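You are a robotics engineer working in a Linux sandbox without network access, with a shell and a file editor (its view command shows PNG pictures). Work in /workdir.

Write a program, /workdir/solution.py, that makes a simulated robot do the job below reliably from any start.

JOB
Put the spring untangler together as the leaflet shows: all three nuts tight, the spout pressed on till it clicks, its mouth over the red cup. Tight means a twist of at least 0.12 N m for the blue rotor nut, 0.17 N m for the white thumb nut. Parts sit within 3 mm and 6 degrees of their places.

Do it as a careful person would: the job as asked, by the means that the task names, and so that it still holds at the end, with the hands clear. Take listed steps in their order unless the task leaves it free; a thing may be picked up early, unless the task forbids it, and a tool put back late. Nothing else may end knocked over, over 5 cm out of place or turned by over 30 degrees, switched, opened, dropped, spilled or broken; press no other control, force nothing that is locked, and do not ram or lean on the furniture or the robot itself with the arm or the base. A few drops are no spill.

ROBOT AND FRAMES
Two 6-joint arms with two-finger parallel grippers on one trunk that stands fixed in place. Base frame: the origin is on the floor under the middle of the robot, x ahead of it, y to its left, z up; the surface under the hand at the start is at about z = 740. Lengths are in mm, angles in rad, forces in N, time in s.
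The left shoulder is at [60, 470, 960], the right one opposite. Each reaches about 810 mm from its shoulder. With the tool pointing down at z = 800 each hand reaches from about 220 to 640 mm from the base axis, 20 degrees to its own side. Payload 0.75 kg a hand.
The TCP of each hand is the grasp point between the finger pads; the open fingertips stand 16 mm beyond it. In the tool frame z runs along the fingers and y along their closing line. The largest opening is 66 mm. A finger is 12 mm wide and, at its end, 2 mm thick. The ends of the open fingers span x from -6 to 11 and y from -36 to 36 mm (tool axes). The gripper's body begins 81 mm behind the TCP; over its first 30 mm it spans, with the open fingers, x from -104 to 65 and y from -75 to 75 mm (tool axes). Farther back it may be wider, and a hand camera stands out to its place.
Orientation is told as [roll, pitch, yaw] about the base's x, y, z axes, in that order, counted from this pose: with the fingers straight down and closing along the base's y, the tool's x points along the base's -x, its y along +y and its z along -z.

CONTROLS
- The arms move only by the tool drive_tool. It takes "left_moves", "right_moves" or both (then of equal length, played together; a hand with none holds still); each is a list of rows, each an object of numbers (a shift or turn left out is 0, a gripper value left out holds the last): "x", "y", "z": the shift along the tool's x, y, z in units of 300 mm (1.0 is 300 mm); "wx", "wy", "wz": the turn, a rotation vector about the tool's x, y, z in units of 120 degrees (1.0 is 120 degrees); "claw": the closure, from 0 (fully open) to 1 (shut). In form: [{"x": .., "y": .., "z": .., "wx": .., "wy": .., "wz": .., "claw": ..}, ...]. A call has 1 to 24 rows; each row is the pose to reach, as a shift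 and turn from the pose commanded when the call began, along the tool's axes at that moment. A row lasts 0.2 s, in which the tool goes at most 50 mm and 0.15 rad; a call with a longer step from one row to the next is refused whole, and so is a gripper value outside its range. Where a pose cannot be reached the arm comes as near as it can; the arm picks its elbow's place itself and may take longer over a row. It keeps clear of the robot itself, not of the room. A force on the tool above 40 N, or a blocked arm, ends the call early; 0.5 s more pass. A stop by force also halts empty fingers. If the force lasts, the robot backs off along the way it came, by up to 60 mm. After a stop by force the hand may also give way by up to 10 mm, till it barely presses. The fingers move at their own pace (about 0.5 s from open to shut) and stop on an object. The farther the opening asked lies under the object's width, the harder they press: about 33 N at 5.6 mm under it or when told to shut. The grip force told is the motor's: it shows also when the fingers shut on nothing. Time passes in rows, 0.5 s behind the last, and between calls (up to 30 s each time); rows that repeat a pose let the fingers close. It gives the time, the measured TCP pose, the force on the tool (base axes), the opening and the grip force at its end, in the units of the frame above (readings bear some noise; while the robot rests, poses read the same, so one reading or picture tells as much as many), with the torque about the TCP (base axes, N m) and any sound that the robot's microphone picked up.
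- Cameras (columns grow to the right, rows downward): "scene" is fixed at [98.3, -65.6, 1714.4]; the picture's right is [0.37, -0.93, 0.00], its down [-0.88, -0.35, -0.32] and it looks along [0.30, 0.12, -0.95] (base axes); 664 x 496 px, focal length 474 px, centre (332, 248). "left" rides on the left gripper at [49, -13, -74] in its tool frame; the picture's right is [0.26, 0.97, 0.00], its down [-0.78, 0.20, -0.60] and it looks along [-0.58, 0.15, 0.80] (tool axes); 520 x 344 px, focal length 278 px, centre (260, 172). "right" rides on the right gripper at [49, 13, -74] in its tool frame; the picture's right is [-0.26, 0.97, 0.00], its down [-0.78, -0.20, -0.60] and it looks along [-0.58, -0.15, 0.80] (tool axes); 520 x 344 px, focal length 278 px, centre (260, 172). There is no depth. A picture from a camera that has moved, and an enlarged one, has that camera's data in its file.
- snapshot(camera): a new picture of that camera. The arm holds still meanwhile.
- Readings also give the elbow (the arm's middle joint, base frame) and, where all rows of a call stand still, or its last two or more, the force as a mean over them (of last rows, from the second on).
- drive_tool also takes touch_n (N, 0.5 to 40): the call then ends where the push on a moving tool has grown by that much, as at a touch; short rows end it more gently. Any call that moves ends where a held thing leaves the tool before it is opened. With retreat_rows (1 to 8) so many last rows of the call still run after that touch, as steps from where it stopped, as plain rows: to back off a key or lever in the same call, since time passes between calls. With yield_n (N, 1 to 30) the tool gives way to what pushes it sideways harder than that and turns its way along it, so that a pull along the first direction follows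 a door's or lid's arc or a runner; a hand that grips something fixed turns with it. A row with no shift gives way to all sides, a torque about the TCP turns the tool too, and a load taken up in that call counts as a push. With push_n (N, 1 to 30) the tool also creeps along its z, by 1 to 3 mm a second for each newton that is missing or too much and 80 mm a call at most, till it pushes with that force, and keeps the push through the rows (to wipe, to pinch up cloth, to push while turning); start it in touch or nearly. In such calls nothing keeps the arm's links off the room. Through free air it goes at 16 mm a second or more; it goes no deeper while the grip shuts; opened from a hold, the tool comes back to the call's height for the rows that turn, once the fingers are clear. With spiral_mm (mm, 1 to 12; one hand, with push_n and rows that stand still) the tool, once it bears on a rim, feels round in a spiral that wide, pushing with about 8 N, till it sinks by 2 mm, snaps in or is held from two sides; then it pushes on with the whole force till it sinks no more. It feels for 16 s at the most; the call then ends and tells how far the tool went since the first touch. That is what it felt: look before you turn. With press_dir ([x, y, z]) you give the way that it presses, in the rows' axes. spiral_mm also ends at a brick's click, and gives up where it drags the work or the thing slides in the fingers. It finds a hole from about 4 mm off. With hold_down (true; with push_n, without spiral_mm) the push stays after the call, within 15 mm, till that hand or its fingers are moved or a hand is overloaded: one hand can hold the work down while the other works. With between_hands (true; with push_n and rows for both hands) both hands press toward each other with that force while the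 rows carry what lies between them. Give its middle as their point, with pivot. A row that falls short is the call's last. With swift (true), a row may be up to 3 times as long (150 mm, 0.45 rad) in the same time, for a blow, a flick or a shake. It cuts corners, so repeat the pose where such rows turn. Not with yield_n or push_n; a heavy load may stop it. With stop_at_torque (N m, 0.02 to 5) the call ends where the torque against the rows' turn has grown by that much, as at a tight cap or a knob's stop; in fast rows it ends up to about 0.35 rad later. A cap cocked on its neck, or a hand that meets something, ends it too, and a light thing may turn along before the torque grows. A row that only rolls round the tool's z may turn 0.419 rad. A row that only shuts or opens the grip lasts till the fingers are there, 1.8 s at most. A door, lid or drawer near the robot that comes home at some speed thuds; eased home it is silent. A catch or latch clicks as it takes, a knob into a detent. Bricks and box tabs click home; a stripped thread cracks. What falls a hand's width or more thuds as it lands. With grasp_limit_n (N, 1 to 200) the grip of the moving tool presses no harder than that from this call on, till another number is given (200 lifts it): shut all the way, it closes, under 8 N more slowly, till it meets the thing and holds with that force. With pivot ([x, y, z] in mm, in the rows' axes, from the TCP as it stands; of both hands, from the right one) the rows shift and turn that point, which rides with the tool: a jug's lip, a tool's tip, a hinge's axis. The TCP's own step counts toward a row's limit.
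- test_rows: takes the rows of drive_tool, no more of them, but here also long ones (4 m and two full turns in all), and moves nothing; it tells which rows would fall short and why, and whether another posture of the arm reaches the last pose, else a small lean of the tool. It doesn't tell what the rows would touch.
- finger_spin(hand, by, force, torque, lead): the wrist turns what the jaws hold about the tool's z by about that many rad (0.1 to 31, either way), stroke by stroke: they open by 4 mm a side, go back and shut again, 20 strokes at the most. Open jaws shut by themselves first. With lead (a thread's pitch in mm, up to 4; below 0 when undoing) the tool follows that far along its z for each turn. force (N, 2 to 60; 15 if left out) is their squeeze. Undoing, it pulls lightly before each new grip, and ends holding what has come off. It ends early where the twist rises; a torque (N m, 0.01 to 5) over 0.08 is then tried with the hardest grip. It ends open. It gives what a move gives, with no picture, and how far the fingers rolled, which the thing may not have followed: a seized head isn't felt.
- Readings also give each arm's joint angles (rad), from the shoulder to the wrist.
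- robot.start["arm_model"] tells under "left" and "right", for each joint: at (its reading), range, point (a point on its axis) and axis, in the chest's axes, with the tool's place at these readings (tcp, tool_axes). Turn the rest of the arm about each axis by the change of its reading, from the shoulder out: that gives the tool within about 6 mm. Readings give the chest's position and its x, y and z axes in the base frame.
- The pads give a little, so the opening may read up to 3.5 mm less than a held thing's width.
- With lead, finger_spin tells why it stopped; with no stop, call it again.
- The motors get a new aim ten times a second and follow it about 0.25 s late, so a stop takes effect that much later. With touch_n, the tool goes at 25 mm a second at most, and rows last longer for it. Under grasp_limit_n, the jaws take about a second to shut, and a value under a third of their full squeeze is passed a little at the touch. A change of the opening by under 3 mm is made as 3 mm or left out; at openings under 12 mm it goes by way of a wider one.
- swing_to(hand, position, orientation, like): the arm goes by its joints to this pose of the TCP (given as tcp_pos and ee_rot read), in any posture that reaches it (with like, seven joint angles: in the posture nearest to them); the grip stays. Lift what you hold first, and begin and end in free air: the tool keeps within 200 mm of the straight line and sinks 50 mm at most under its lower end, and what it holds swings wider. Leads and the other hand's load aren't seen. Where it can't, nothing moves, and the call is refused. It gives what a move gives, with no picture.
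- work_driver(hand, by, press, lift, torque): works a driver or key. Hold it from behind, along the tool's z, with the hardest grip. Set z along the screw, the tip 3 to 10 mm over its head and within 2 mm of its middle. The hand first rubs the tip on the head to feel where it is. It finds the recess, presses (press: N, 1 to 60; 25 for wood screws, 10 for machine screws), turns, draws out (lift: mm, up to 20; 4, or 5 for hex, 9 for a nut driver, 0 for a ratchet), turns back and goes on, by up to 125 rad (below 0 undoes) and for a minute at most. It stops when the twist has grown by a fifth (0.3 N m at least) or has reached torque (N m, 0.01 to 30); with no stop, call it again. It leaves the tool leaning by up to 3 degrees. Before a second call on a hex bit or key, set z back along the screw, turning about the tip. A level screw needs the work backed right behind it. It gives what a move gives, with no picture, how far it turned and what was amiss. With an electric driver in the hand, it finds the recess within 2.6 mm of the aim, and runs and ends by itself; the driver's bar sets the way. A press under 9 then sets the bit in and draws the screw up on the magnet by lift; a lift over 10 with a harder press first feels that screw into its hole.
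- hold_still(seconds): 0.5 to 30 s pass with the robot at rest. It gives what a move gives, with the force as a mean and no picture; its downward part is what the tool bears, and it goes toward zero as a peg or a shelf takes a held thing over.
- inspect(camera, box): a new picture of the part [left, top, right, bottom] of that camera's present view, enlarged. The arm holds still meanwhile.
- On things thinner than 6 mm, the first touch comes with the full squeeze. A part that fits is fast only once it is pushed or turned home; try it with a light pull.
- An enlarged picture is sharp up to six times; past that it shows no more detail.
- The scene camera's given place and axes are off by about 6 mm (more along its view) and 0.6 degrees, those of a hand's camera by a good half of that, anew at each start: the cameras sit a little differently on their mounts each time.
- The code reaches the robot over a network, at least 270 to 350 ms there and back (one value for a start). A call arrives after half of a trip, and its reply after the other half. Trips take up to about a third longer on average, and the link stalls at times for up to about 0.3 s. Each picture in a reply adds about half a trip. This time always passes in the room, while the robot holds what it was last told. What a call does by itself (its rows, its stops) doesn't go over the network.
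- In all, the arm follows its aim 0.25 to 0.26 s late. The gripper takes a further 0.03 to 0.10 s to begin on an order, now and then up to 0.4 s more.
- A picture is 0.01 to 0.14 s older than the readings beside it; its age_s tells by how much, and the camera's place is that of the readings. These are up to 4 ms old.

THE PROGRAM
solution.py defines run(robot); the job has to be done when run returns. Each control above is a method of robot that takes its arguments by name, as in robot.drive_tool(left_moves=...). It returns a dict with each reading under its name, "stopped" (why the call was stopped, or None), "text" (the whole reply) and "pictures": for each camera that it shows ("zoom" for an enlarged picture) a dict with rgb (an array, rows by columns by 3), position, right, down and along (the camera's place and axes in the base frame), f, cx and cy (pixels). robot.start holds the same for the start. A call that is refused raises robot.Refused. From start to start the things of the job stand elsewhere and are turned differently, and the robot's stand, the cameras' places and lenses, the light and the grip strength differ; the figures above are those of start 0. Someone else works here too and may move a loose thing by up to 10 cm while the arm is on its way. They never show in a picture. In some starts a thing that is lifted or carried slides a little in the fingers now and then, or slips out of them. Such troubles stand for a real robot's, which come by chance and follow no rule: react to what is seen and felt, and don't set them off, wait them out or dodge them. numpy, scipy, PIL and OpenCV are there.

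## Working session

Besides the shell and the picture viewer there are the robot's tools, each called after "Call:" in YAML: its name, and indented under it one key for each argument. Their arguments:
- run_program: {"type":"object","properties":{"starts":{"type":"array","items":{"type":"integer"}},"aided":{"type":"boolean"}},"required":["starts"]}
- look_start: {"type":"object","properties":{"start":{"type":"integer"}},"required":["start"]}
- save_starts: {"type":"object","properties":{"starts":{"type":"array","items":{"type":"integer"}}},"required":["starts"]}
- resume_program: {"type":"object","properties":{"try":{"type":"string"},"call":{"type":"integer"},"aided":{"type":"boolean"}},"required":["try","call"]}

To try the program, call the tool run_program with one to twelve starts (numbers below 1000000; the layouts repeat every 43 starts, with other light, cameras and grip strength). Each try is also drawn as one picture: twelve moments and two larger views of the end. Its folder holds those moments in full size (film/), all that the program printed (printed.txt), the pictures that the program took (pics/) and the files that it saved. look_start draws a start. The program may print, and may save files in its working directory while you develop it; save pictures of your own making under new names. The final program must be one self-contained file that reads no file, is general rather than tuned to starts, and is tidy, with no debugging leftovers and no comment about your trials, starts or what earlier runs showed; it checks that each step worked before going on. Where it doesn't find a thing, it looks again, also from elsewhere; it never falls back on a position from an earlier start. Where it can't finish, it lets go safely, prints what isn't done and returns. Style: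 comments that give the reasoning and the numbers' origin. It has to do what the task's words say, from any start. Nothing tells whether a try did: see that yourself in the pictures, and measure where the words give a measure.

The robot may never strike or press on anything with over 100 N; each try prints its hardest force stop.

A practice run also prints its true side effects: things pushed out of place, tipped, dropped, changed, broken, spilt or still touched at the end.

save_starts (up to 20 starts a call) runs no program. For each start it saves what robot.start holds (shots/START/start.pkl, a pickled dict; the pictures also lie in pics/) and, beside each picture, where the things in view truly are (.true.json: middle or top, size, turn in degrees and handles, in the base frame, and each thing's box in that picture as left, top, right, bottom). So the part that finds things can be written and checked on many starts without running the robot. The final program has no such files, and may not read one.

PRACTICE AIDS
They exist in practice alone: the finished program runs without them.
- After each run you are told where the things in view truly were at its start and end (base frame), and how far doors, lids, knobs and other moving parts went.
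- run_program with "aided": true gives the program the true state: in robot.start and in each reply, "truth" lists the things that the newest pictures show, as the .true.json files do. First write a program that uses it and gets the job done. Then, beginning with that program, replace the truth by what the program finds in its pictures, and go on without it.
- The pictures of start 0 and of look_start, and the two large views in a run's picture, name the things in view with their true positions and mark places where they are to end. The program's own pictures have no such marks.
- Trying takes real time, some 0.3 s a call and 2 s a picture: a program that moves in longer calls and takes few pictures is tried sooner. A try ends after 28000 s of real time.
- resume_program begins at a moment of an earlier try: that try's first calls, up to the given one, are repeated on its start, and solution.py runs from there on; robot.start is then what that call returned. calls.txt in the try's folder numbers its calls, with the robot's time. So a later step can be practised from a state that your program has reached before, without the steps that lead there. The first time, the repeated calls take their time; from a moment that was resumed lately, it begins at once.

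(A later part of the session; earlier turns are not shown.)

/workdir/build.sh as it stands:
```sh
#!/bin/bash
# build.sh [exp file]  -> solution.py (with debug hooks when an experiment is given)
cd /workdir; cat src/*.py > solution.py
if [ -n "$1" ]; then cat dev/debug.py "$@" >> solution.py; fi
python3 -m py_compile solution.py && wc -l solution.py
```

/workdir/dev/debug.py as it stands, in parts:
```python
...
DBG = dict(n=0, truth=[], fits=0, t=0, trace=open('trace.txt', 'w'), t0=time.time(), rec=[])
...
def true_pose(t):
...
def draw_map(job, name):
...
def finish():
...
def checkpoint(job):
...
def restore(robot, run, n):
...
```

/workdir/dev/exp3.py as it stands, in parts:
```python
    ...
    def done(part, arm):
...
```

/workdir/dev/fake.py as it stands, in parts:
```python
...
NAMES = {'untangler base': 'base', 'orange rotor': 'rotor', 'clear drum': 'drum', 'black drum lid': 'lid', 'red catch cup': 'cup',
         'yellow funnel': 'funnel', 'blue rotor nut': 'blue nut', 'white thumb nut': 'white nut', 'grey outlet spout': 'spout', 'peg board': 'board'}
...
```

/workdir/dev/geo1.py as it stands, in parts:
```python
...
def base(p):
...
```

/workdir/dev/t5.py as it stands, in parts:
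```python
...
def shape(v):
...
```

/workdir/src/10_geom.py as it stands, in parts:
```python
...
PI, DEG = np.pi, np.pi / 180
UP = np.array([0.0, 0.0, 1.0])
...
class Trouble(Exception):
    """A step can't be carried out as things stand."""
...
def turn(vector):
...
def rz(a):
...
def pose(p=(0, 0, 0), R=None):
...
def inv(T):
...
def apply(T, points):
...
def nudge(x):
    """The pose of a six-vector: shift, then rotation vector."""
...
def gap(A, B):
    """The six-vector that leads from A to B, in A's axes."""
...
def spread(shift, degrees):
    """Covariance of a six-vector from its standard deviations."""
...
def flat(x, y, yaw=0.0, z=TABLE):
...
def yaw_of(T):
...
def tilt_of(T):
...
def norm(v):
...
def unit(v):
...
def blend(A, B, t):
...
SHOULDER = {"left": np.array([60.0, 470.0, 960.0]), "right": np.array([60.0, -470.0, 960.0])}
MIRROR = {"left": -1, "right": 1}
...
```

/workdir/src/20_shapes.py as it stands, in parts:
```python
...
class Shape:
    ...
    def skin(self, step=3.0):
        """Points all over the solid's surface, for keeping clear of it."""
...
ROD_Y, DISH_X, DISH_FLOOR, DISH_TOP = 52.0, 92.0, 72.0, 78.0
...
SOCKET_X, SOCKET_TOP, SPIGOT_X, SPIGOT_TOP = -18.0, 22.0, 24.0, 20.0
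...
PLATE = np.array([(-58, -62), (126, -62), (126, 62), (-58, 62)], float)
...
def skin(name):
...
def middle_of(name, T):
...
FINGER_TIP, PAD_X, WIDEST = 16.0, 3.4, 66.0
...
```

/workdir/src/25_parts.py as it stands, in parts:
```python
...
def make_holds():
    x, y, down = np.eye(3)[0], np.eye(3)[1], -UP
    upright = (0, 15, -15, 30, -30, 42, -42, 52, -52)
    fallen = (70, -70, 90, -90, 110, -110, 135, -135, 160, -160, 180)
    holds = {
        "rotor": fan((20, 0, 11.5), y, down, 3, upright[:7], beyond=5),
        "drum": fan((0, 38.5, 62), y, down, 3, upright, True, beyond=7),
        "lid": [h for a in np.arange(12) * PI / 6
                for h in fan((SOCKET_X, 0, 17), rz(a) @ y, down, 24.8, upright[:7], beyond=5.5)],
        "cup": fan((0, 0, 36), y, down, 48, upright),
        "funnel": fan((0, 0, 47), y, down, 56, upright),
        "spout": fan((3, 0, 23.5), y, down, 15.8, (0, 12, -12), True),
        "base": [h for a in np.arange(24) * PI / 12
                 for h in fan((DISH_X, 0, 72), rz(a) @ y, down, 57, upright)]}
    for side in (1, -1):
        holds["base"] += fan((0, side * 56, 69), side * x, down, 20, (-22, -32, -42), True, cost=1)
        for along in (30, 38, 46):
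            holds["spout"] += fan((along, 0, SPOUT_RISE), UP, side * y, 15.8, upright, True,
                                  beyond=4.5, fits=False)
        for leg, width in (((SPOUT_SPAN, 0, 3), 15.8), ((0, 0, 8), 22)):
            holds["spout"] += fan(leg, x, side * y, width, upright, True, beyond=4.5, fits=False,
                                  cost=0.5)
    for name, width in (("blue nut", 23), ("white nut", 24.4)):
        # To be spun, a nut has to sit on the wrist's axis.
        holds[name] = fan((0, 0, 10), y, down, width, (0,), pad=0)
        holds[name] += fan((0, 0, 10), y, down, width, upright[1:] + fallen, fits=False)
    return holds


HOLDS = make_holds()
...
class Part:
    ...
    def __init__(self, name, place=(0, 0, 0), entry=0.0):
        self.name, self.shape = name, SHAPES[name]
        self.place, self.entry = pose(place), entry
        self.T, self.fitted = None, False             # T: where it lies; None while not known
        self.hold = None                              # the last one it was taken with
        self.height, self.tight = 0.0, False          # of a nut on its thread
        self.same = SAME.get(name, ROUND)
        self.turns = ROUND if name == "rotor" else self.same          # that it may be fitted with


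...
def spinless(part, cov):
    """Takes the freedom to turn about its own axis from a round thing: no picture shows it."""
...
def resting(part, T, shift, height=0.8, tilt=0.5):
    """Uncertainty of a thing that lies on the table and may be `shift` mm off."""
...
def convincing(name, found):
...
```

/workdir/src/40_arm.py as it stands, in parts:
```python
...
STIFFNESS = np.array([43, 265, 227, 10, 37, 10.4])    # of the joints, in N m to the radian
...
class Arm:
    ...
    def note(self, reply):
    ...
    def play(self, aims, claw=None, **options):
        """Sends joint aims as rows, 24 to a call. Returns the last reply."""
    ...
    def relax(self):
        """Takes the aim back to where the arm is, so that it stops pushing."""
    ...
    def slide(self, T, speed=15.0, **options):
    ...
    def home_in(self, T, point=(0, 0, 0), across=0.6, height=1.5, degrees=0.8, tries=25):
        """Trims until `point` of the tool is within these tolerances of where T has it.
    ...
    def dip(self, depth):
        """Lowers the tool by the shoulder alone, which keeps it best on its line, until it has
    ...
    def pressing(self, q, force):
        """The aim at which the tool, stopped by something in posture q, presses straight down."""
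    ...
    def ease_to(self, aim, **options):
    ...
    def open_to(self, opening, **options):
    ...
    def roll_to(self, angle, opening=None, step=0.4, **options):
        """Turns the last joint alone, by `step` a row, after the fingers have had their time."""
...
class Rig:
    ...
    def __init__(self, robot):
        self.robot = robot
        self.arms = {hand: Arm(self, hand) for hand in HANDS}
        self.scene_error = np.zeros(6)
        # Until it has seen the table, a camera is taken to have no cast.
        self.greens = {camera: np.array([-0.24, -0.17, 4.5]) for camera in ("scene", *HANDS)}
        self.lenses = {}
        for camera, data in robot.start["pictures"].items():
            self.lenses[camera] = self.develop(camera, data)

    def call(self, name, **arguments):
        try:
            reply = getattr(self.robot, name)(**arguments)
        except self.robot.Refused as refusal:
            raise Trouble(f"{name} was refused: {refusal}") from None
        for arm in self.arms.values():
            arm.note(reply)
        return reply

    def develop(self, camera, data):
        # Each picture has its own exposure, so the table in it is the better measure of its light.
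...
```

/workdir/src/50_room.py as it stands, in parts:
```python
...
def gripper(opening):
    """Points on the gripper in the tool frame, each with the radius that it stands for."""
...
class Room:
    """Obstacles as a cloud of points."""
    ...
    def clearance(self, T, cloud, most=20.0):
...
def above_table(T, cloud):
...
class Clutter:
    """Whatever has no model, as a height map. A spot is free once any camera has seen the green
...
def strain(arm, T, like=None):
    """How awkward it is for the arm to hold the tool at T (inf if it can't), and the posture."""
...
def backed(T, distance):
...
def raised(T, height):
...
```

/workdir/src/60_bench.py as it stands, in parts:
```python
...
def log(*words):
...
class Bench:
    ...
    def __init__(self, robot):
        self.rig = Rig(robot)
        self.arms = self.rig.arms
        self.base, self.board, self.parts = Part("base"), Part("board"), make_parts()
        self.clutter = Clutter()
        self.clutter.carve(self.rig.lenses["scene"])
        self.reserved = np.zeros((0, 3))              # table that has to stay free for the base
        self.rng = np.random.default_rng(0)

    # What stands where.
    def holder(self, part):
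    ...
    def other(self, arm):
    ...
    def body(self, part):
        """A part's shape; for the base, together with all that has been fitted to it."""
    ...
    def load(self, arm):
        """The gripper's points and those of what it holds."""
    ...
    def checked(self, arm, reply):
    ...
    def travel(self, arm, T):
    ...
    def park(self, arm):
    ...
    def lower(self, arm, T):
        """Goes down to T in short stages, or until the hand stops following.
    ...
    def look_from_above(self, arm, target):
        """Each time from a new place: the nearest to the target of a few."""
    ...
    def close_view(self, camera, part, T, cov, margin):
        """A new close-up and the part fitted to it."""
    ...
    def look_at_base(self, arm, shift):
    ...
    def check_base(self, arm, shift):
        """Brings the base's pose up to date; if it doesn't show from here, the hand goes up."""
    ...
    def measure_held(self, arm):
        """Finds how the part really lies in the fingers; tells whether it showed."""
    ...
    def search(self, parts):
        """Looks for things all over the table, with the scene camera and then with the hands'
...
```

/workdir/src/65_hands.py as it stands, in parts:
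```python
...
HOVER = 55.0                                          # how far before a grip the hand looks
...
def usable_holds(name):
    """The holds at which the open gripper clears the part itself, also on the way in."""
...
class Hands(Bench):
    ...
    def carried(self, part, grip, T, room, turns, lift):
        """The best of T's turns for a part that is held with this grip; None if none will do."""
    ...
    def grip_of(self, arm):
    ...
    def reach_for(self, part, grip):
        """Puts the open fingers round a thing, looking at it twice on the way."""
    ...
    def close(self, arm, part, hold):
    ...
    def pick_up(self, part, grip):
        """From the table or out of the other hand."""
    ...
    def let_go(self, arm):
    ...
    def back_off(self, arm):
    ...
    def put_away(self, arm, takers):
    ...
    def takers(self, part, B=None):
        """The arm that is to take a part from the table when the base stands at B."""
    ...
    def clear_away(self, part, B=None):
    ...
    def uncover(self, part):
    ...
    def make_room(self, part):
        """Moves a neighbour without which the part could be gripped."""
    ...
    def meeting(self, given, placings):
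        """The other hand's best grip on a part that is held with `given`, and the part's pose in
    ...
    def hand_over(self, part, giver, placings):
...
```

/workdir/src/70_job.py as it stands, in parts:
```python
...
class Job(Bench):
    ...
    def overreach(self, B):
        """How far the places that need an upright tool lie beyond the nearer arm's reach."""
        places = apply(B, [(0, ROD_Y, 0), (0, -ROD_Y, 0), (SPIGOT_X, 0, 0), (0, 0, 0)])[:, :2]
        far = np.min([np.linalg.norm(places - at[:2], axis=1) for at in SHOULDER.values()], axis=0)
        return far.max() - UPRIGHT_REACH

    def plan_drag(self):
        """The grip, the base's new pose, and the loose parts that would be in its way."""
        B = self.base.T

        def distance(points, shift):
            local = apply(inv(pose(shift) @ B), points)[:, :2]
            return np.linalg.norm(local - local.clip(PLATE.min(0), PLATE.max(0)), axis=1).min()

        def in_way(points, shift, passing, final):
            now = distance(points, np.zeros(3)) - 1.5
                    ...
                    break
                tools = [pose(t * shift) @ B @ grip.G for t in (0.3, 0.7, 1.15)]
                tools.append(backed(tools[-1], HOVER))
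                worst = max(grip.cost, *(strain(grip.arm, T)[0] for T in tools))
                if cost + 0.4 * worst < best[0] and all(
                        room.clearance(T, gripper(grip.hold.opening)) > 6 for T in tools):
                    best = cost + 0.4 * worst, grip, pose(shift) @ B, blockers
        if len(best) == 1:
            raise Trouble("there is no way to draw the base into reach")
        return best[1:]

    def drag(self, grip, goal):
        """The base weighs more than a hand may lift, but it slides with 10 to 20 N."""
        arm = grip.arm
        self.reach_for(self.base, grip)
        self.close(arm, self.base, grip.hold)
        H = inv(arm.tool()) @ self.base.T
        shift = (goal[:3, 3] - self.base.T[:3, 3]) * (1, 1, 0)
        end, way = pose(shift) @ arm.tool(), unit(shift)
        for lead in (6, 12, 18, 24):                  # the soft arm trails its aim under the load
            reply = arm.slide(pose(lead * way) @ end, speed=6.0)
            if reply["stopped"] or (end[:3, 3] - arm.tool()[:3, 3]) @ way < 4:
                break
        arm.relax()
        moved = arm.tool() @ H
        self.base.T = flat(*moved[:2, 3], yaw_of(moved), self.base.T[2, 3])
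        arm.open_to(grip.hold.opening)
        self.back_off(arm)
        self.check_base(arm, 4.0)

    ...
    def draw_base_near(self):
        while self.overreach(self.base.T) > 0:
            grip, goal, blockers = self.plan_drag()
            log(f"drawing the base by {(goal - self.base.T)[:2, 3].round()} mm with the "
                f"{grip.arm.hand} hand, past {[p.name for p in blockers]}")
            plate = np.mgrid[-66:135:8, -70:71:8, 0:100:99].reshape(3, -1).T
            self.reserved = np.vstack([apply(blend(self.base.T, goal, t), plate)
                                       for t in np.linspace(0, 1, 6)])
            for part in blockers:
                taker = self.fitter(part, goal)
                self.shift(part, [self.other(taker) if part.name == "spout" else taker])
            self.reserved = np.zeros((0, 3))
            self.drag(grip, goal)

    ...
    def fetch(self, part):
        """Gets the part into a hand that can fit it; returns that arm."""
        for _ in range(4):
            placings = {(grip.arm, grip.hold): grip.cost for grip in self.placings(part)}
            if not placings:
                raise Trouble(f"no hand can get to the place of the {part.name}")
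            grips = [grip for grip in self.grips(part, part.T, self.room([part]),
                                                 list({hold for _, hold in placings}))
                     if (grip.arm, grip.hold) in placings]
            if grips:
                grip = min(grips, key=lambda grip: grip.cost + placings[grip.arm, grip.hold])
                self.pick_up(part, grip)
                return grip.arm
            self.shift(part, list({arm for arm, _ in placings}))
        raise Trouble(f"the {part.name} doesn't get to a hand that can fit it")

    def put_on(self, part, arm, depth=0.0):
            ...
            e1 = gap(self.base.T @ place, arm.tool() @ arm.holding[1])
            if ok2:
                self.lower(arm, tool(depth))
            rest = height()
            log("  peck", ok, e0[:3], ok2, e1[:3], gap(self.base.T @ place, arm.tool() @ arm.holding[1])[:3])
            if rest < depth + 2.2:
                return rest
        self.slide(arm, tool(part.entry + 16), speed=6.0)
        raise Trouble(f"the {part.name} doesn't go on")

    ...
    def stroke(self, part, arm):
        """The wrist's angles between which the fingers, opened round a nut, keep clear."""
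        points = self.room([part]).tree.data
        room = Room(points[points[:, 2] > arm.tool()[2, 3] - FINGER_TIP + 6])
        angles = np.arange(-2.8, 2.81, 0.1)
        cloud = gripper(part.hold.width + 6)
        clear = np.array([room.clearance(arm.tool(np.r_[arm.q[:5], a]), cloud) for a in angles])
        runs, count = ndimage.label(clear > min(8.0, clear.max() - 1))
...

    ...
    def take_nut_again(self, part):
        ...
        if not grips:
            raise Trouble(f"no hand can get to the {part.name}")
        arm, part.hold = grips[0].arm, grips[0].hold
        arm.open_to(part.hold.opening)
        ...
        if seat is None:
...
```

View /workdir/start0/pics/000_scene.png

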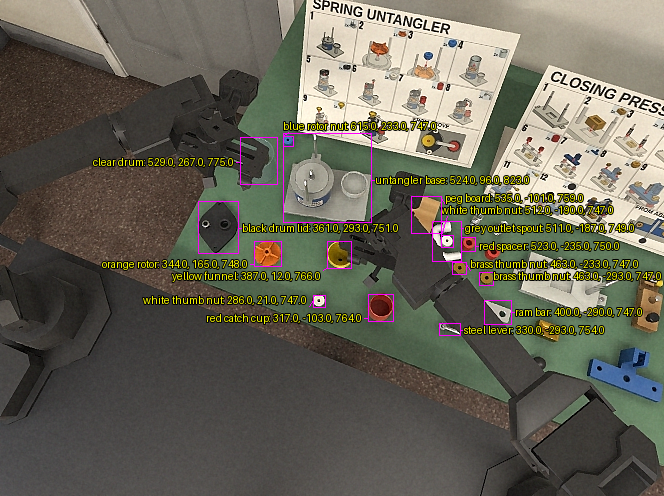

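```bash
cd /workdir && cp src/70_job.py dev/old_70_job.py && cat > src/70_fitting.py <<'EOF'


# ----------------------------------------------------------------------------- fitting the parts

# Farthest from a shoulder, along the table, that the upright tool works over the rods' tips.
UPRIGHT_REACH = 552.0
# The task asks for 0.12 and 0.17 N m. The wrist's friction takes up to 0.1 N m of what its motor
# reads, and the rest is margin.
TWIST = {"blue nut": 0.28, "white nut": 0.33}
# A nut slides down its rod to this height over its seat; there the thread, of 1 mm pitch, takes it.
THREAD, PITCH = 5.8, 1.0
# How far over its seat a part is brought before it is turned or pressed home.
STAND_OFF = {"blue nut": THREAD, "white nut": THREAD, "spout": 4.0}
# Where a part is tried, round the place that the pictures give for it.
PECKS = [np.zeros(3)] * 4 + [rz(2.4 * k) @ (0.7 + 0.1 * k, 0, 0) for k in range(8)]


class Fitter(Hands):
    """The things that are done to the base."""

    # Drawing the base into reach.

    def overreach(self, B):
        """How far the places that need an upright tool lie beyond the nearer arm's reach."""
        places = apply(B, [(0, ROD_Y, 0), (0, -ROD_Y, 0), (SPIGOT_X, 0, 0), (0, 0, 0)])[:, :2]
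        far = np.min([np.linalg.norm(places - at[:2], axis=1) for at in SHOULDER.values()], axis=0)
        return far.max() - UPRIGHT_REACH

    def plan_drag(self):
        """The grip, the base's new pose, and the loose parts that would be in its way."""
        B = self.base.T

        def distance(points, shift):
            local = apply(inv(pose(shift) @ B), points)[:, :2]
            return np.linalg.norm(local - local.clip(PLATE.min(0), PLATE.max(0)), axis=1).min()

        def in_way(points, shift, passing, final):
            now = distance(points, np.zeros(3)) - 1.5
            return (distance(points, shift) < min(final, now) or any(
                distance(points, t * shift) < min(passing, now) for t in (0.15, 0.35, 0.55, 0.8)))
        fixed = self.room([self.base, *self.loose()]).tree.data
        fixed = fixed[np.linalg.norm(fixed[:, :2] - B[:2, 3], axis=1) < 400][::3]
        loose = [(p, apply(p.T, skin(p.name)[::7])) for p in self.loose()]
        plans = []
        for shift in np.mgrid[-260:61:12, -220:221:12, 0:1].reshape(3, -1).T.astype(float):
            over = self.overreach(pose(shift) @ B)
            if -45 < over < -8 and not in_way(fixed, shift, 14, 14):
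                blockers = [p for p, points in loose if in_way(points, shift, 12, 20)]
                plans.append((len(blockers) + norm(shift) / 90 + over / 40, shift, blockers))
        fitted = [apply(B @ A, shape.skin()) for shape, A in self.body(self.base)[1:]]
        grips = self.grips(self.base, B, self.room([self.base], fitted), lift=0)
        best = (np.inf,)
        for cost, shift, blockers in sorted(plans, key=lambda plan: plan[0])[:60]:
            room = self.room([self.base, *blockers])
            for grip in grips:
                if cost + 0.4 * grip.cost >= best[0]:
                    break
                tools = [pose(t * shift) @ B @ grip.G for t in (0.3, 0.7, 1.15)]
                tools.append(backed(tools[-1], HOVER))
                worst = max(grip.cost, *(strain(grip.arm, T)[0] for T in tools))
                if cost + 0.4 * worst < best[0] and all(
                        room.clearance(T, gripper(grip.hold.opening)) > 6 for T in tools):
                    best = cost + 0.4 * worst, grip, pose(shift) @ B, blockers
        if len(best) == 1:
            raise Trouble("there is no way to draw the base into reach")
        return best[1:]

    def drag(self, grip, goal):
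        """The base weighs more than a hand may lift, but it slides with 10 to 20 N."""
        arm, planned = grip.arm, self.base.T
        self.reach_for(self.base, grip)
        if norm((self.base.T - planned)[:3, 3]) > 10:
            raise Trouble("the base has been moved")
        self.close(arm, self.base, grip.hold)
        H = inv(arm.tool()) @ self.base.T
        shift = (goal[:3, 3] - self.base.T[:3, 3]) * (1, 1, 0)
        end, way = pose(shift) @ arm.tool(), unit(shift)
        for lead in (6, 12, 18, 24):                  # the soft arm trails its aim under the load
            reply = arm.slide(pose(lead * way) @ end, speed=6.0)
            if reply["stopped"] or (end[:3, 3] - arm.tool()[:3, 3]) @ way < 4:
                break
        arm.relax()
        moved = arm.tool() @ H
        self.base.T = flat(*moved[:2, 3], yaw_of(moved), self.base.T[2, 3])
        arm.open_to(grip.hold.opening)
        self.back_off(arm)
        self.check_base(arm, 4.0)

    def draw_base_near(self):
        for _ in range(5):
            if self.overreach(self.base.T) < 0:
                return
            grip, goal, blockers = self.plan_drag()
            log(f"  drawing the base by {(goal - self.base.T)[:2, 3].round()} mm with the "
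                f"{grip.arm.hand} hand, past {[p.name for p in blockers]}")
            plate = np.mgrid[-66:135:8, -70:71:8, 0:100:99].reshape(3, -1).T
            self.reserved = np.vstack([apply(blend(self.base.T, goal, t), plate)
                                       for t in np.linspace(0, 1, 6)])
            for part in blockers:
                if not (self.clear_away(part, goal) or self.make_room(part) and self.clear_away(part, goal)):
                    raise Trouble(f"the {part.name} can't be moved out of the base's way")
            self.reserved = np.zeros((0, 3))
            self.drag(grip, goal)
        raise Trouble("the base doesn't come into reach")

    # Putting a part on.

    def placings(self, part):
        """The grips with which a part can be put in its place."""
        holds = [hold for hold in usable_holds(part.name) if hold.fits]
        grips = self.grips(part, self.base.T @ part.place, self.room([part]), holds, part.turns,
                           part.hover)
        for grip in grips:                            # the camera looks to one side of its fingers
            grip.cost += 2 * (middle_of(part.name, inv(grip.G))[1] * MIRROR[grip.arm.hand] > 10)
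        return grips

    def fetch(self, part):
        """Gets the part into a hand that can fit it; returns that arm."""
        for _ in range(7):
            placings, arm = self.placings(part), self.holder(part)
            costs = {(grip.arm, grip.hold): grip.cost for grip in placings}
            if not placings:
                raise Trouble(f"no hand can get to the place of the {part.name}")
            if arm and (arm, part.hold) in costs:
                return arm
            if arm:
                self.hand_over(part, arm, placings)
                continue
            self.uncover(part)
            grips = self.grips(part, part.T, self.room([part]))
            ways = [(grip.cost + costs.get((grip.arm, grip.hold), np.inf), grip) for grip in grips]
            # The spout lies on its side, so it has to change hands to be held from above.
            if part.name == "spout":
                ways += [(grip.cost + self.meeting(grip, placings)[0], grip) for grip in grips[:30]]
            cost, grip = min(ways, key=lambda way: way[0], default=(np.inf, None))
            if cost < np.inf:
                self.pick_up(part, grip)
            elif not (self.shift(part, self.takers(part)) or self.make_room(part)
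                      or self.shift(part, [])):
                raise Trouble(f"no hand can get at the {part.name}")
        raise Trouble(f"the {part.name} doesn't get to a hand that can fit it")

    def put_on(self, part, arm):
        """Brings the held part over its place and lowers it there.

        The hand strays by up to 1.5 mm on its way down, more than the holes allow. So where the
        part comes to rest too high, it is lifted a little and tried again, later also round about.
        """
        T = self.carried(part, self.grip_of(arm), self.base.T @ part.place, self.room(), part.turns,
                         part.hover)
        if T is None:
            self.put_away(arm, self.takers(part))
            raise Trouble(f"the {part.name} lay badly in the fingers")
        part.place, depth = inv(self.base.T) @ T, STAND_OFF.get(part.name, 0.0)

        def tool(height, aside=np.zeros(3)):
            return pose(aside + height * UP) @ self.base.T @ part.place @ inv(arm.holding[1])

        def height():
            return (arm.tool() @ arm.holding[1] - self.base.T @ part.place)[2, 3]
        self.travel(arm, tool(part.hover))
        if not self.look_at_base(arm, 1.0):
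            self.check_base(arm, 4.0)
            self.travel(arm, tool(part.hover))
        rest = part.entry
        for k, aside in enumerate(PECKS):
            if k % 3 == 0:
                self.measure_held(arm)
            self.slide(arm, tool(rest + 4), speed=6.0)
            if k % 3 == 0:
                self.look_at_base(arm, 1.0)
            arm.home_in(tool(rest + 2.5, aside), arm.holding[1][:3, 3], across=0.5, height=1.5,
                        degrees=1.2, tries=10)
            if arm.dip(height() - max(rest - 3, depth + 1)):
                self.lower(arm, tool(depth))
                self.measure_held(arm)                # it may have given way in the fingers
            rest = min(height(), part.entry + 2)
            log("  peck", k, gap(self.base.T @ part.place, arm.tool() @ arm.holding[1])[:3])  #DEV
            if rest < depth + 2.2:
                return
        raise Trouble(f"the {part.name} doesn't go on")

    def press_home(self, part, arm):
        """Presses straight down, harder and harder, until it clicks."""
        clicks = self.rig.clicks
        for force in range(8, 50, 4):
            stopped = arm.ease_to(arm.pressing(arm.q, force))["stopped"]
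            log("  press", force, arm.force, gap(self.base.T @ part.place, arm.tool() @ arm.holding[1]))  #DEV
            if stopped or self.rig.clicks > clicks:
                break
        arm.relax()
        if self.rig.clicks == clicks:
            raise Trouble(f"the {part.name} hasn't clicked")

    def seat(self, part, arm, shift=1.5, degrees=2.5):
        """How a fitted part sits, as a six-vector from its place; None if it doesn't show."""
        place = self.base.T @ part.place
        cov = spinless(part, spread([shift, shift, 3.0], degrees))
        found = self.close_view(arm.hand, part, raised(place, max(part.height, 0)), cov, 12)[1]
        log("  seat", part.name, found.edges, found.paint, found.count, gap(place, found.T) / ([1] * 3 + [DEG] * 3))  #DEV
        return gap(place, found.T) if found.count >= 20 and found.edges > 0.42 else None

    def confirm(self, part, arm):
        """Sees that a part sits within the task's 3 mm and 6 degrees. One view can mislead, so
        it takes three against it before the part counts as loose again."""
        seats = []
        for k in range(3):
            if k:
                self.look_from_above(arm, apply(self.base.T, part.place[:3, 3]))
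            self.check_base(arm, 1.0)
            seat = self.seat(part, arm)
            if seat is not None:
                if norm(seat[:3] - max(part.height, 0) * UP) < 2.6 and norm(seat[3:]) < 5 * DEG:
                    return
                seats.append(seat)
        part.fitted = False
        part.T = self.base.T @ part.place @ nudge(np.median(seats, axis=0)) if seats else None
        if seats or not self.search([part]):
            part.tight = False
            raise Trouble(f"the {part.name} doesn't sit right")
        part.fitted = True
        log(f"  the {part.name} was felt to go on, but doesn't show")

    # Nuts.

    def take_nut(self, part):
        """Puts the open fingers round a nut that is on its rod; returns the arm."""
        holds = [hold for hold in HOLDS[part.name] if hold.fits]
        grips = self.grips(part, self.base.T @ part.place, self.room([part]), holds)
        if not grips:
            raise Trouble(f"no hand can get to the {part.name}")
        arm, part.hold = grips[0].arm, grips[0].hold

        def tool():
            return self.base.T @ raised(part.place, max(part.height, 0)) @ grips[0].G
        arm.open_to(part.hold.opening, grasp_limit_n=200)
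        self.travel(arm, backed(tool(), HOVER - 10))
        if not self.look_at_base(arm, 2.0):
            self.check_base(arm, 4.0)
            self.travel(arm, backed(tool(), HOVER - 10))
        # Counted turns tell its height better than a picture, unless it hasn't followed them.
        seat = self.seat(part, arm, shift=0.5, degrees=0.3)
        if seat is not None and abs(seat[2] - part.height) > 2:
            part.height = float(np.clip(seat[2], 0, THREAD))
        self.slide(arm, backed(tool(), 20))
        arm.home_in(backed(tool(), 20), across=2, height=4, degrees=1.5)
        self.slide(arm, backed(tool(), 1), speed=5.0)
        return arm

    def centre_on(self, part, arm):
        """Sets the wrist's axis on the rod's, as it drifts a little with every stroke."""
        R, at = arm.tool()[:3, :3], raised(self.base.T @ part.place, max(part.height, 0)) @ part.hold.G
        before = arm.aim
        arm.home_in(pose(at[:3, 3], turn(np.cross(R[:, 2], -UP)) @ R), (0, 0, 10), across=1.0,
                    height=1.6, degrees=1.5, tries=8)
        if arm.aim is not before:
            arm.relax()

    def stroke(self, part, arm):
        """The wrist's angles between which the fingers, opened round a nut, keep clear."""
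        points = self.room([part]).tree.data
        room = Room(points[points[:, 2] > arm.tool()[2, 3] - FINGER_TIP + 6])
        angles = np.arange(-2.8, 2.81, 0.1)
        cloud = gripper(part.hold.width + 6)
        clear = np.array([room.clearance(arm.tool(np.r_[arm.q[:5], a]), cloud) for a in angles])
        runs, _ = ndimage.label(clear > min(8.0, clear.max() - 1))
        run = runs[np.argmin(np.where(runs > 0, abs(angles - arm.q[5]), np.inf))]
        # After three quarters of a turn each new grip centres the hand across the last one.
        return angles[runs == run][:48][[0, -1]][::MIRROR[arm.hand]]

    def tighten(self, part, arm, last):
        """Turns on in small steps with the hardest grip, until the twist is enough or the wrist
        is at `last`. Returns the twist."""
        way, step, twist = MIRROR[arm.hand], 0.015, 0.0
        arm.open_to(0, grasp_limit_n=200)
        arm.ease_to(arm.pressing(arm.q, 8))           # else the base turns along at 0.3 N m
        twists = []  #DEV
        while twist < TWIST[part.name] and way * (last - arm.aim[5]) > 0:
            before = arm.q[5]
            self.checked(arm, arm.roll_to(arm.aim[5] + way * step))
            twist = arm.twist()
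            if twist > TWIST[part.name]:              # a single reading is noisy
                twist = np.mean([arm.twist() for _ in range(3) if arm.play([arm.aim] * 2)])
            twists.append((step, twist))  #DEV
            # As far as the wrist stays behind its aim, it winds up; that tells how hard the seat is.
            rate = max(STIFFNESS[5] * (1 - way * (arm.q[5] - before) / step), 0.8)
            step = np.clip((TWIST[part.name] + 0.02 - twist) / rate, 0.012, min(3 * step, 0.12))
        log("  twists", np.array(twists).T.round(3))  #DEV
        arm.relax()
        return twist

    def screw(self, part, stop_short=0.0):
        """Turns a nut down, stroke by stroke, until it is tight or `stop_short` over its seat."""
        if part.tight or stop_short and part.height < stop_short + 0.1:
            return
        arm = self.take_nut(part)
        self.centre_on(part, arm)
        first, last = self.stroke(part, arm)
        way, opening, seated = MIRROR[arm.hand], part.hold.width + 6, part.height < 0.2
        log("  stroke", arm.hand, first, last)  #DEV
        while not part.tight and (not stop_short or part.height > stop_short + 0.1):
            if part.height < -4:
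                raise Trouble(f"the {part.name} turns without getting tight")
            self.checked(arm, arm.roll_to(first, opening))
            self.centre_on(part, arm)
            if seated and not stop_short:
                twist = self.tighten(part, arm, last)
                part.tight, seated = twist >= TWIST[part.name], twist > 0.17 or part.height < -1.5
            else:
                left = (part.height - stop_short) * 2 * PI / PITCH if stop_short else np.inf
                # A light grip slips at about 0.2 N m, so a late stop does the thread no harm.
                reply = arm.roll_to(first + way * min(abs(last - first), left), 0,
                                    0.4 if part.height > 1.3 else 0.15, grasp_limit_n=15,
                                    stop_at_torque=0.1)
                seated = bool(reply["stopped"]) and part.height < 2.5 or part.height < -1.5
            part.height -= PITCH * max(abs(arm.q[5] - first), 0.3) / (2 * PI)
            log("  turned", round(part.height, 2), seated, arm.twist(), arm.opening, (arm.tool() - self.base.T @ part.place)[:3, 3])  #DEV
            if abs(arm.opening - part.hold.width) > 3.5:
                raise Trouble(f"the fingers have lost the {part.name}")
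        if part.tight:
            log(f"  tight: the wrist read {twist:.2f} N m")
            part.height = 0.0
        arm.open_to(opening, grasp_limit_n=200)
        self.back_off(arm)
        self.confirm(part, arm)
EOF
cat > src/80_job.py <<'EOF'


# ------------------------------------------------------------------------------------- the job

class Job(Fitter):
    """The leaflet's steps, and what is done when one goes wrong."""

    def steps(self):
        rotor, blue, drum, lid, white, twin, cup, spout, funnel = self.parts
        # One white nut alone would tip the lid, so the first waits just over its seat.
        return [("calibrate the cameras on the base", self.calibrate),
                ("find the parts", self.survey),
                ("draw the base into reach", self.draw_base_near),
                ("put the rotor on", lambda: self.add(rotor)),
                ("screw the blue nut tight", lambda: self.add_nut(blue)),
                ("put the drum on", lambda: self.add(drum)),
                ("put the lid on", lambda: self.add(lid)),
                ("run the first white nut down", lambda: self.add_nut(white, 0.6)),
                ("screw the second white nut tight", lambda: self.add_nut(twin)),
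                ("screw the first white nut tight", lambda: self.add_nut(white)),
                ("put the cup in its dish", lambda: self.add(cup)),
                ("press the spout on", lambda: self.add(spout)),
                ("put the funnel in its socket", lambda: self.add(funnel)),
                ("look the work over", self.look_over)]

    def survey(self):
        for part in self.search([self.board, *self.parts]):
            log(f"  the {part.name} doesn't show yet")

    def add(self, part):
        """Fits a part, unless that is done, and sees that it sits right."""
        arm = self.takers(part)[0]
        if not part.fitted:
            self.choose(part)
            if not self.placings(part):
                self.draw_base_near()
            arm = self.fetch(part)
            self.put_on(part, arm)
            if part.name == "spout":
                self.press_home(part, arm)
            part.fitted, part.height = True, THREAD * (part.name in TWIST)
            self.let_go(arm)
            self.back_off(arm)
        self.confirm(part, arm)

    def add_nut(self, part, stop_short=0.0):
        if not part.fitted:
            self.add(part)
        self.screw(part, stop_short)

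    def choose(self, part):
        """Makes sure that the part's whereabouts are known; of two alike, it gets the handier."""
        if self.holder(part):
            return
        shoulder = SHOULDER[self.takers(part)[0].hand]
        alike = [p for p in self.loose() if p.name == part.name]
        if alike:
            nearest = min(alike, key=lambda p: norm(p.T[:3, 3] - shoulder))
            part.T, nearest.T = nearest.T, part.T
        elif self.search([part]):
            raise Trouble(f"the {part.name} is nowhere to be seen")

    def look_over(self):
        """The parts that a later step might have brushed against."""
        for part in self.parts[-3:]:
            self.add(part)

    def withdraw(self, arm):
        """Gets a hand out of whatever it is in or on."""
        if self.room().clearance(arm.tool(), self.load(arm)) > 15 and above_table(
                arm.tool(), self.load(arm)) > 15 and not self.other(arm).holding:
            return
        arm.relax()
        if arm.holding:
            self.slide(arm, raised(arm.tool(), 32), speed=6.0)
        else:
            arm.open_to(arm.opening + 8, grasp_limit_n=200)
            self.back_off(arm)

    def recover(self, afresh):
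        """Frees the hands, with `afresh` also of what they hold, and takes stock."""
        self.reserved = np.zeros((0, 3))
        for arm in sorted(self.arms.values(), key=lambda arm: bool(arm.holding)):
            self.withdraw(arm)
            if arm.holding and afresh:
                self.put_away(arm, self.takers(arm.holding[0]))
            if not arm.holding:
                self.park(arm)
        if self.calibrated:
            self.review()

    def review(self):
        """Something has moved, so other things may have, too."""
        lost = [p for p in self.parts if not p.fitted and not self.holder(p) and p.T is None]
        for arm in self.arms.values():
            self.park(arm)
        for part in [self.base, *self.loose()]:
            found = self.close_view("scene", part, part.T, resting(part, part.T, 1.0), 12)[1]
            if not convincing(part.name, found):
                lost.append(part)
        self.search(lost)

    def persist(self, step):
        for attempt in range(6):
            try:
                if attempt:
                    self.recover(afresh=attempt % 2 == 0)
                step()
                return True
            except Trouble as trouble:
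                log(f"  {trouble}")
        return False

    def leave(self):
        """Sets down what is still held and takes the hands away."""
        for arm in sorted(self.arms.values(), key=lambda arm: bool(arm.holding)):
            for move in (self.withdraw, lambda arm: arm.holding and self.put_away(arm, []), self.park):
                try:
                    move(arm)
                except Trouble as trouble:
                    log(f"  {trouble}")


def run(robot):
    job = Job(robot)
    steps = job.steps()
    while steps:
        log(steps[0][0])
        if not job.persist(steps[0][1]):
            break
        steps.pop(0)
    job.leave()
    log("Not done: " + "; ".join(title for title, _ in steps) if steps else "All done.")
EOF
rm src/70_job.py
python3 - <<'EOF'
import re
def sub(f,a,b):
    s=open(f).read(); assert s.count(a)==1,(f,a,s.count(a)); open(f,'w').write(s.replace(a,b))
sub('src/25_parts.py','''        self.place, self.entry = pose(place), entry
''','''        self.place, self.entry = pose(place), entry
        self.hover = 45.0 if name == "drum" else entry + 16           # the drum, over the rotor
''')
sub('src/40_arm.py','''        self.scene_error = np.zeros(6)
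        # Until''','''        self.scene_error, self.clicks = np.zeros(6), 0
        # Until''')
sub('src/40_arm.py','''            arm.note(reply)
        return reply
''','''            arm.note(reply)
        self.clicks += "click" in reply["text"].lower()
        return reply
''')
sub('src/60_bench.py','''        self.rng = np.random.default_rng(0)
''','''        self.rng, self.calibrated = np.random.default_rng(0), False
''')
sub('src/60_bench.py','''        self.clutter = Clutter()
        for picture in wide:''','''        self.clutter, self.calibrated = Clutter(), True
        for picture in wide:''')
EOF
cat > dev/full.py <<'EOF'
def check_truth(job):
    """Compares the believed poses of the loose parts with the truth."""
    ts = [t for t in DBG['truth'] if t['name'] in NAMES]
    b = [t for t in ts if NAMES[t['name']] == 'base']
    if not b or job.base.T is None: return
    E = job.base.T @ inv(true_pose(b[0])); out = []
    for p in job.loose() + [job.board] * (job.board.T is not None):
        c = [apply(E, t['centre']) for t in ts if NAMES[t['name']] == p.name]
        if c: out.append('%s %.0f/%.0f' % (p.name, min(norm(x - middle_of(p.name, p.T)) for x in c), tilt_of(p.T) / DEG))
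    log('   off/tilt:', ', '.join(out))
def go_on(job, first, last=99):
    steps = job.steps(); k = first
    try:
        while k < min(len(steps), last):
            job.next_step = k; checkpoint(job); log('STEP', k, steps[k][0])
            if not job.persist(steps[k][1]): break
            if k == 1: draw_map(job, 'map.png'); check_truth(job)
            k += 1
        job.leave()
    except Exception:
        log(traceback.format_exc()[-1500:])
    log('END at step', k, 'of', len(steps)); finish()
def run(robot):
    cfg = eval(open('/workdir/dev/cfg.py').read())
    if cfg.get('resume'):
        job = restore(robot, *cfg['resume']); go_on(job, job.next_step, cfg.get('last', 99))
    else: go_on(Job(robot), 0, cfg.get('last', 99))
EOF
echo "dict()" > dev/cfg.py; ./build.sh dev/full.py; cat dev/tr.sh; cat dev/sh.py
```

```text
2621 solution.py
#!/bin/bash
# tr.sh run from to [every]
awk -F'[][]' -v a=$2 -v b=$3 '($2>=a && $2<=b)' /workdir/runs/$1*/trace.txt | sed "s/drive //; s/grasp_limit_n/g/; s/stop_at_torque/st/; s/the torque grew.*/TQ/; s/  */ /g; s/\[ /[/g" | grep -v TEXT | cut -c1-170 | awk -v n=${4:-1} 'NR%n==0 || n==1'
import sys,glob,cv2,numpy as np
# usage: sh.py run cols scale pattern... 
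run=sorted(glob.glob('/workdir/runs/%s*'%sys.argv[1]))[-1]; c=int(sys.argv[2]); k=float(sys.argv[3]); fs=[]
for p in sys.argv[4:]: fs+=sorted(glob.glob(run+'/'+p))
ims=[cv2.resize(cv2.imread(f),None,fx=k,fy=k,interpolation=cv2.INTER_AREA) for f in fs]
h=max(i.shape[0] for i in ims); w=max(i.shape[1] for i in ims); M=np.zeros((h*((len(ims)+c-1)//c),w*c,3),np.uint8)
for j,(i,f) in enumerate(zip(ims,fs)):
    cv2.putText(i,f.split('/')[-1][:-4],(3,12),0,.45,(0,255,255)); M[(j//c)*h:(j//c)*h+i.shape[0],(j%c)*w:(j%c)*w+i.shape[1]]=i
cv2.imwrite('/workdir/pics/a.png',M); print(len(fs),M.shape)
```

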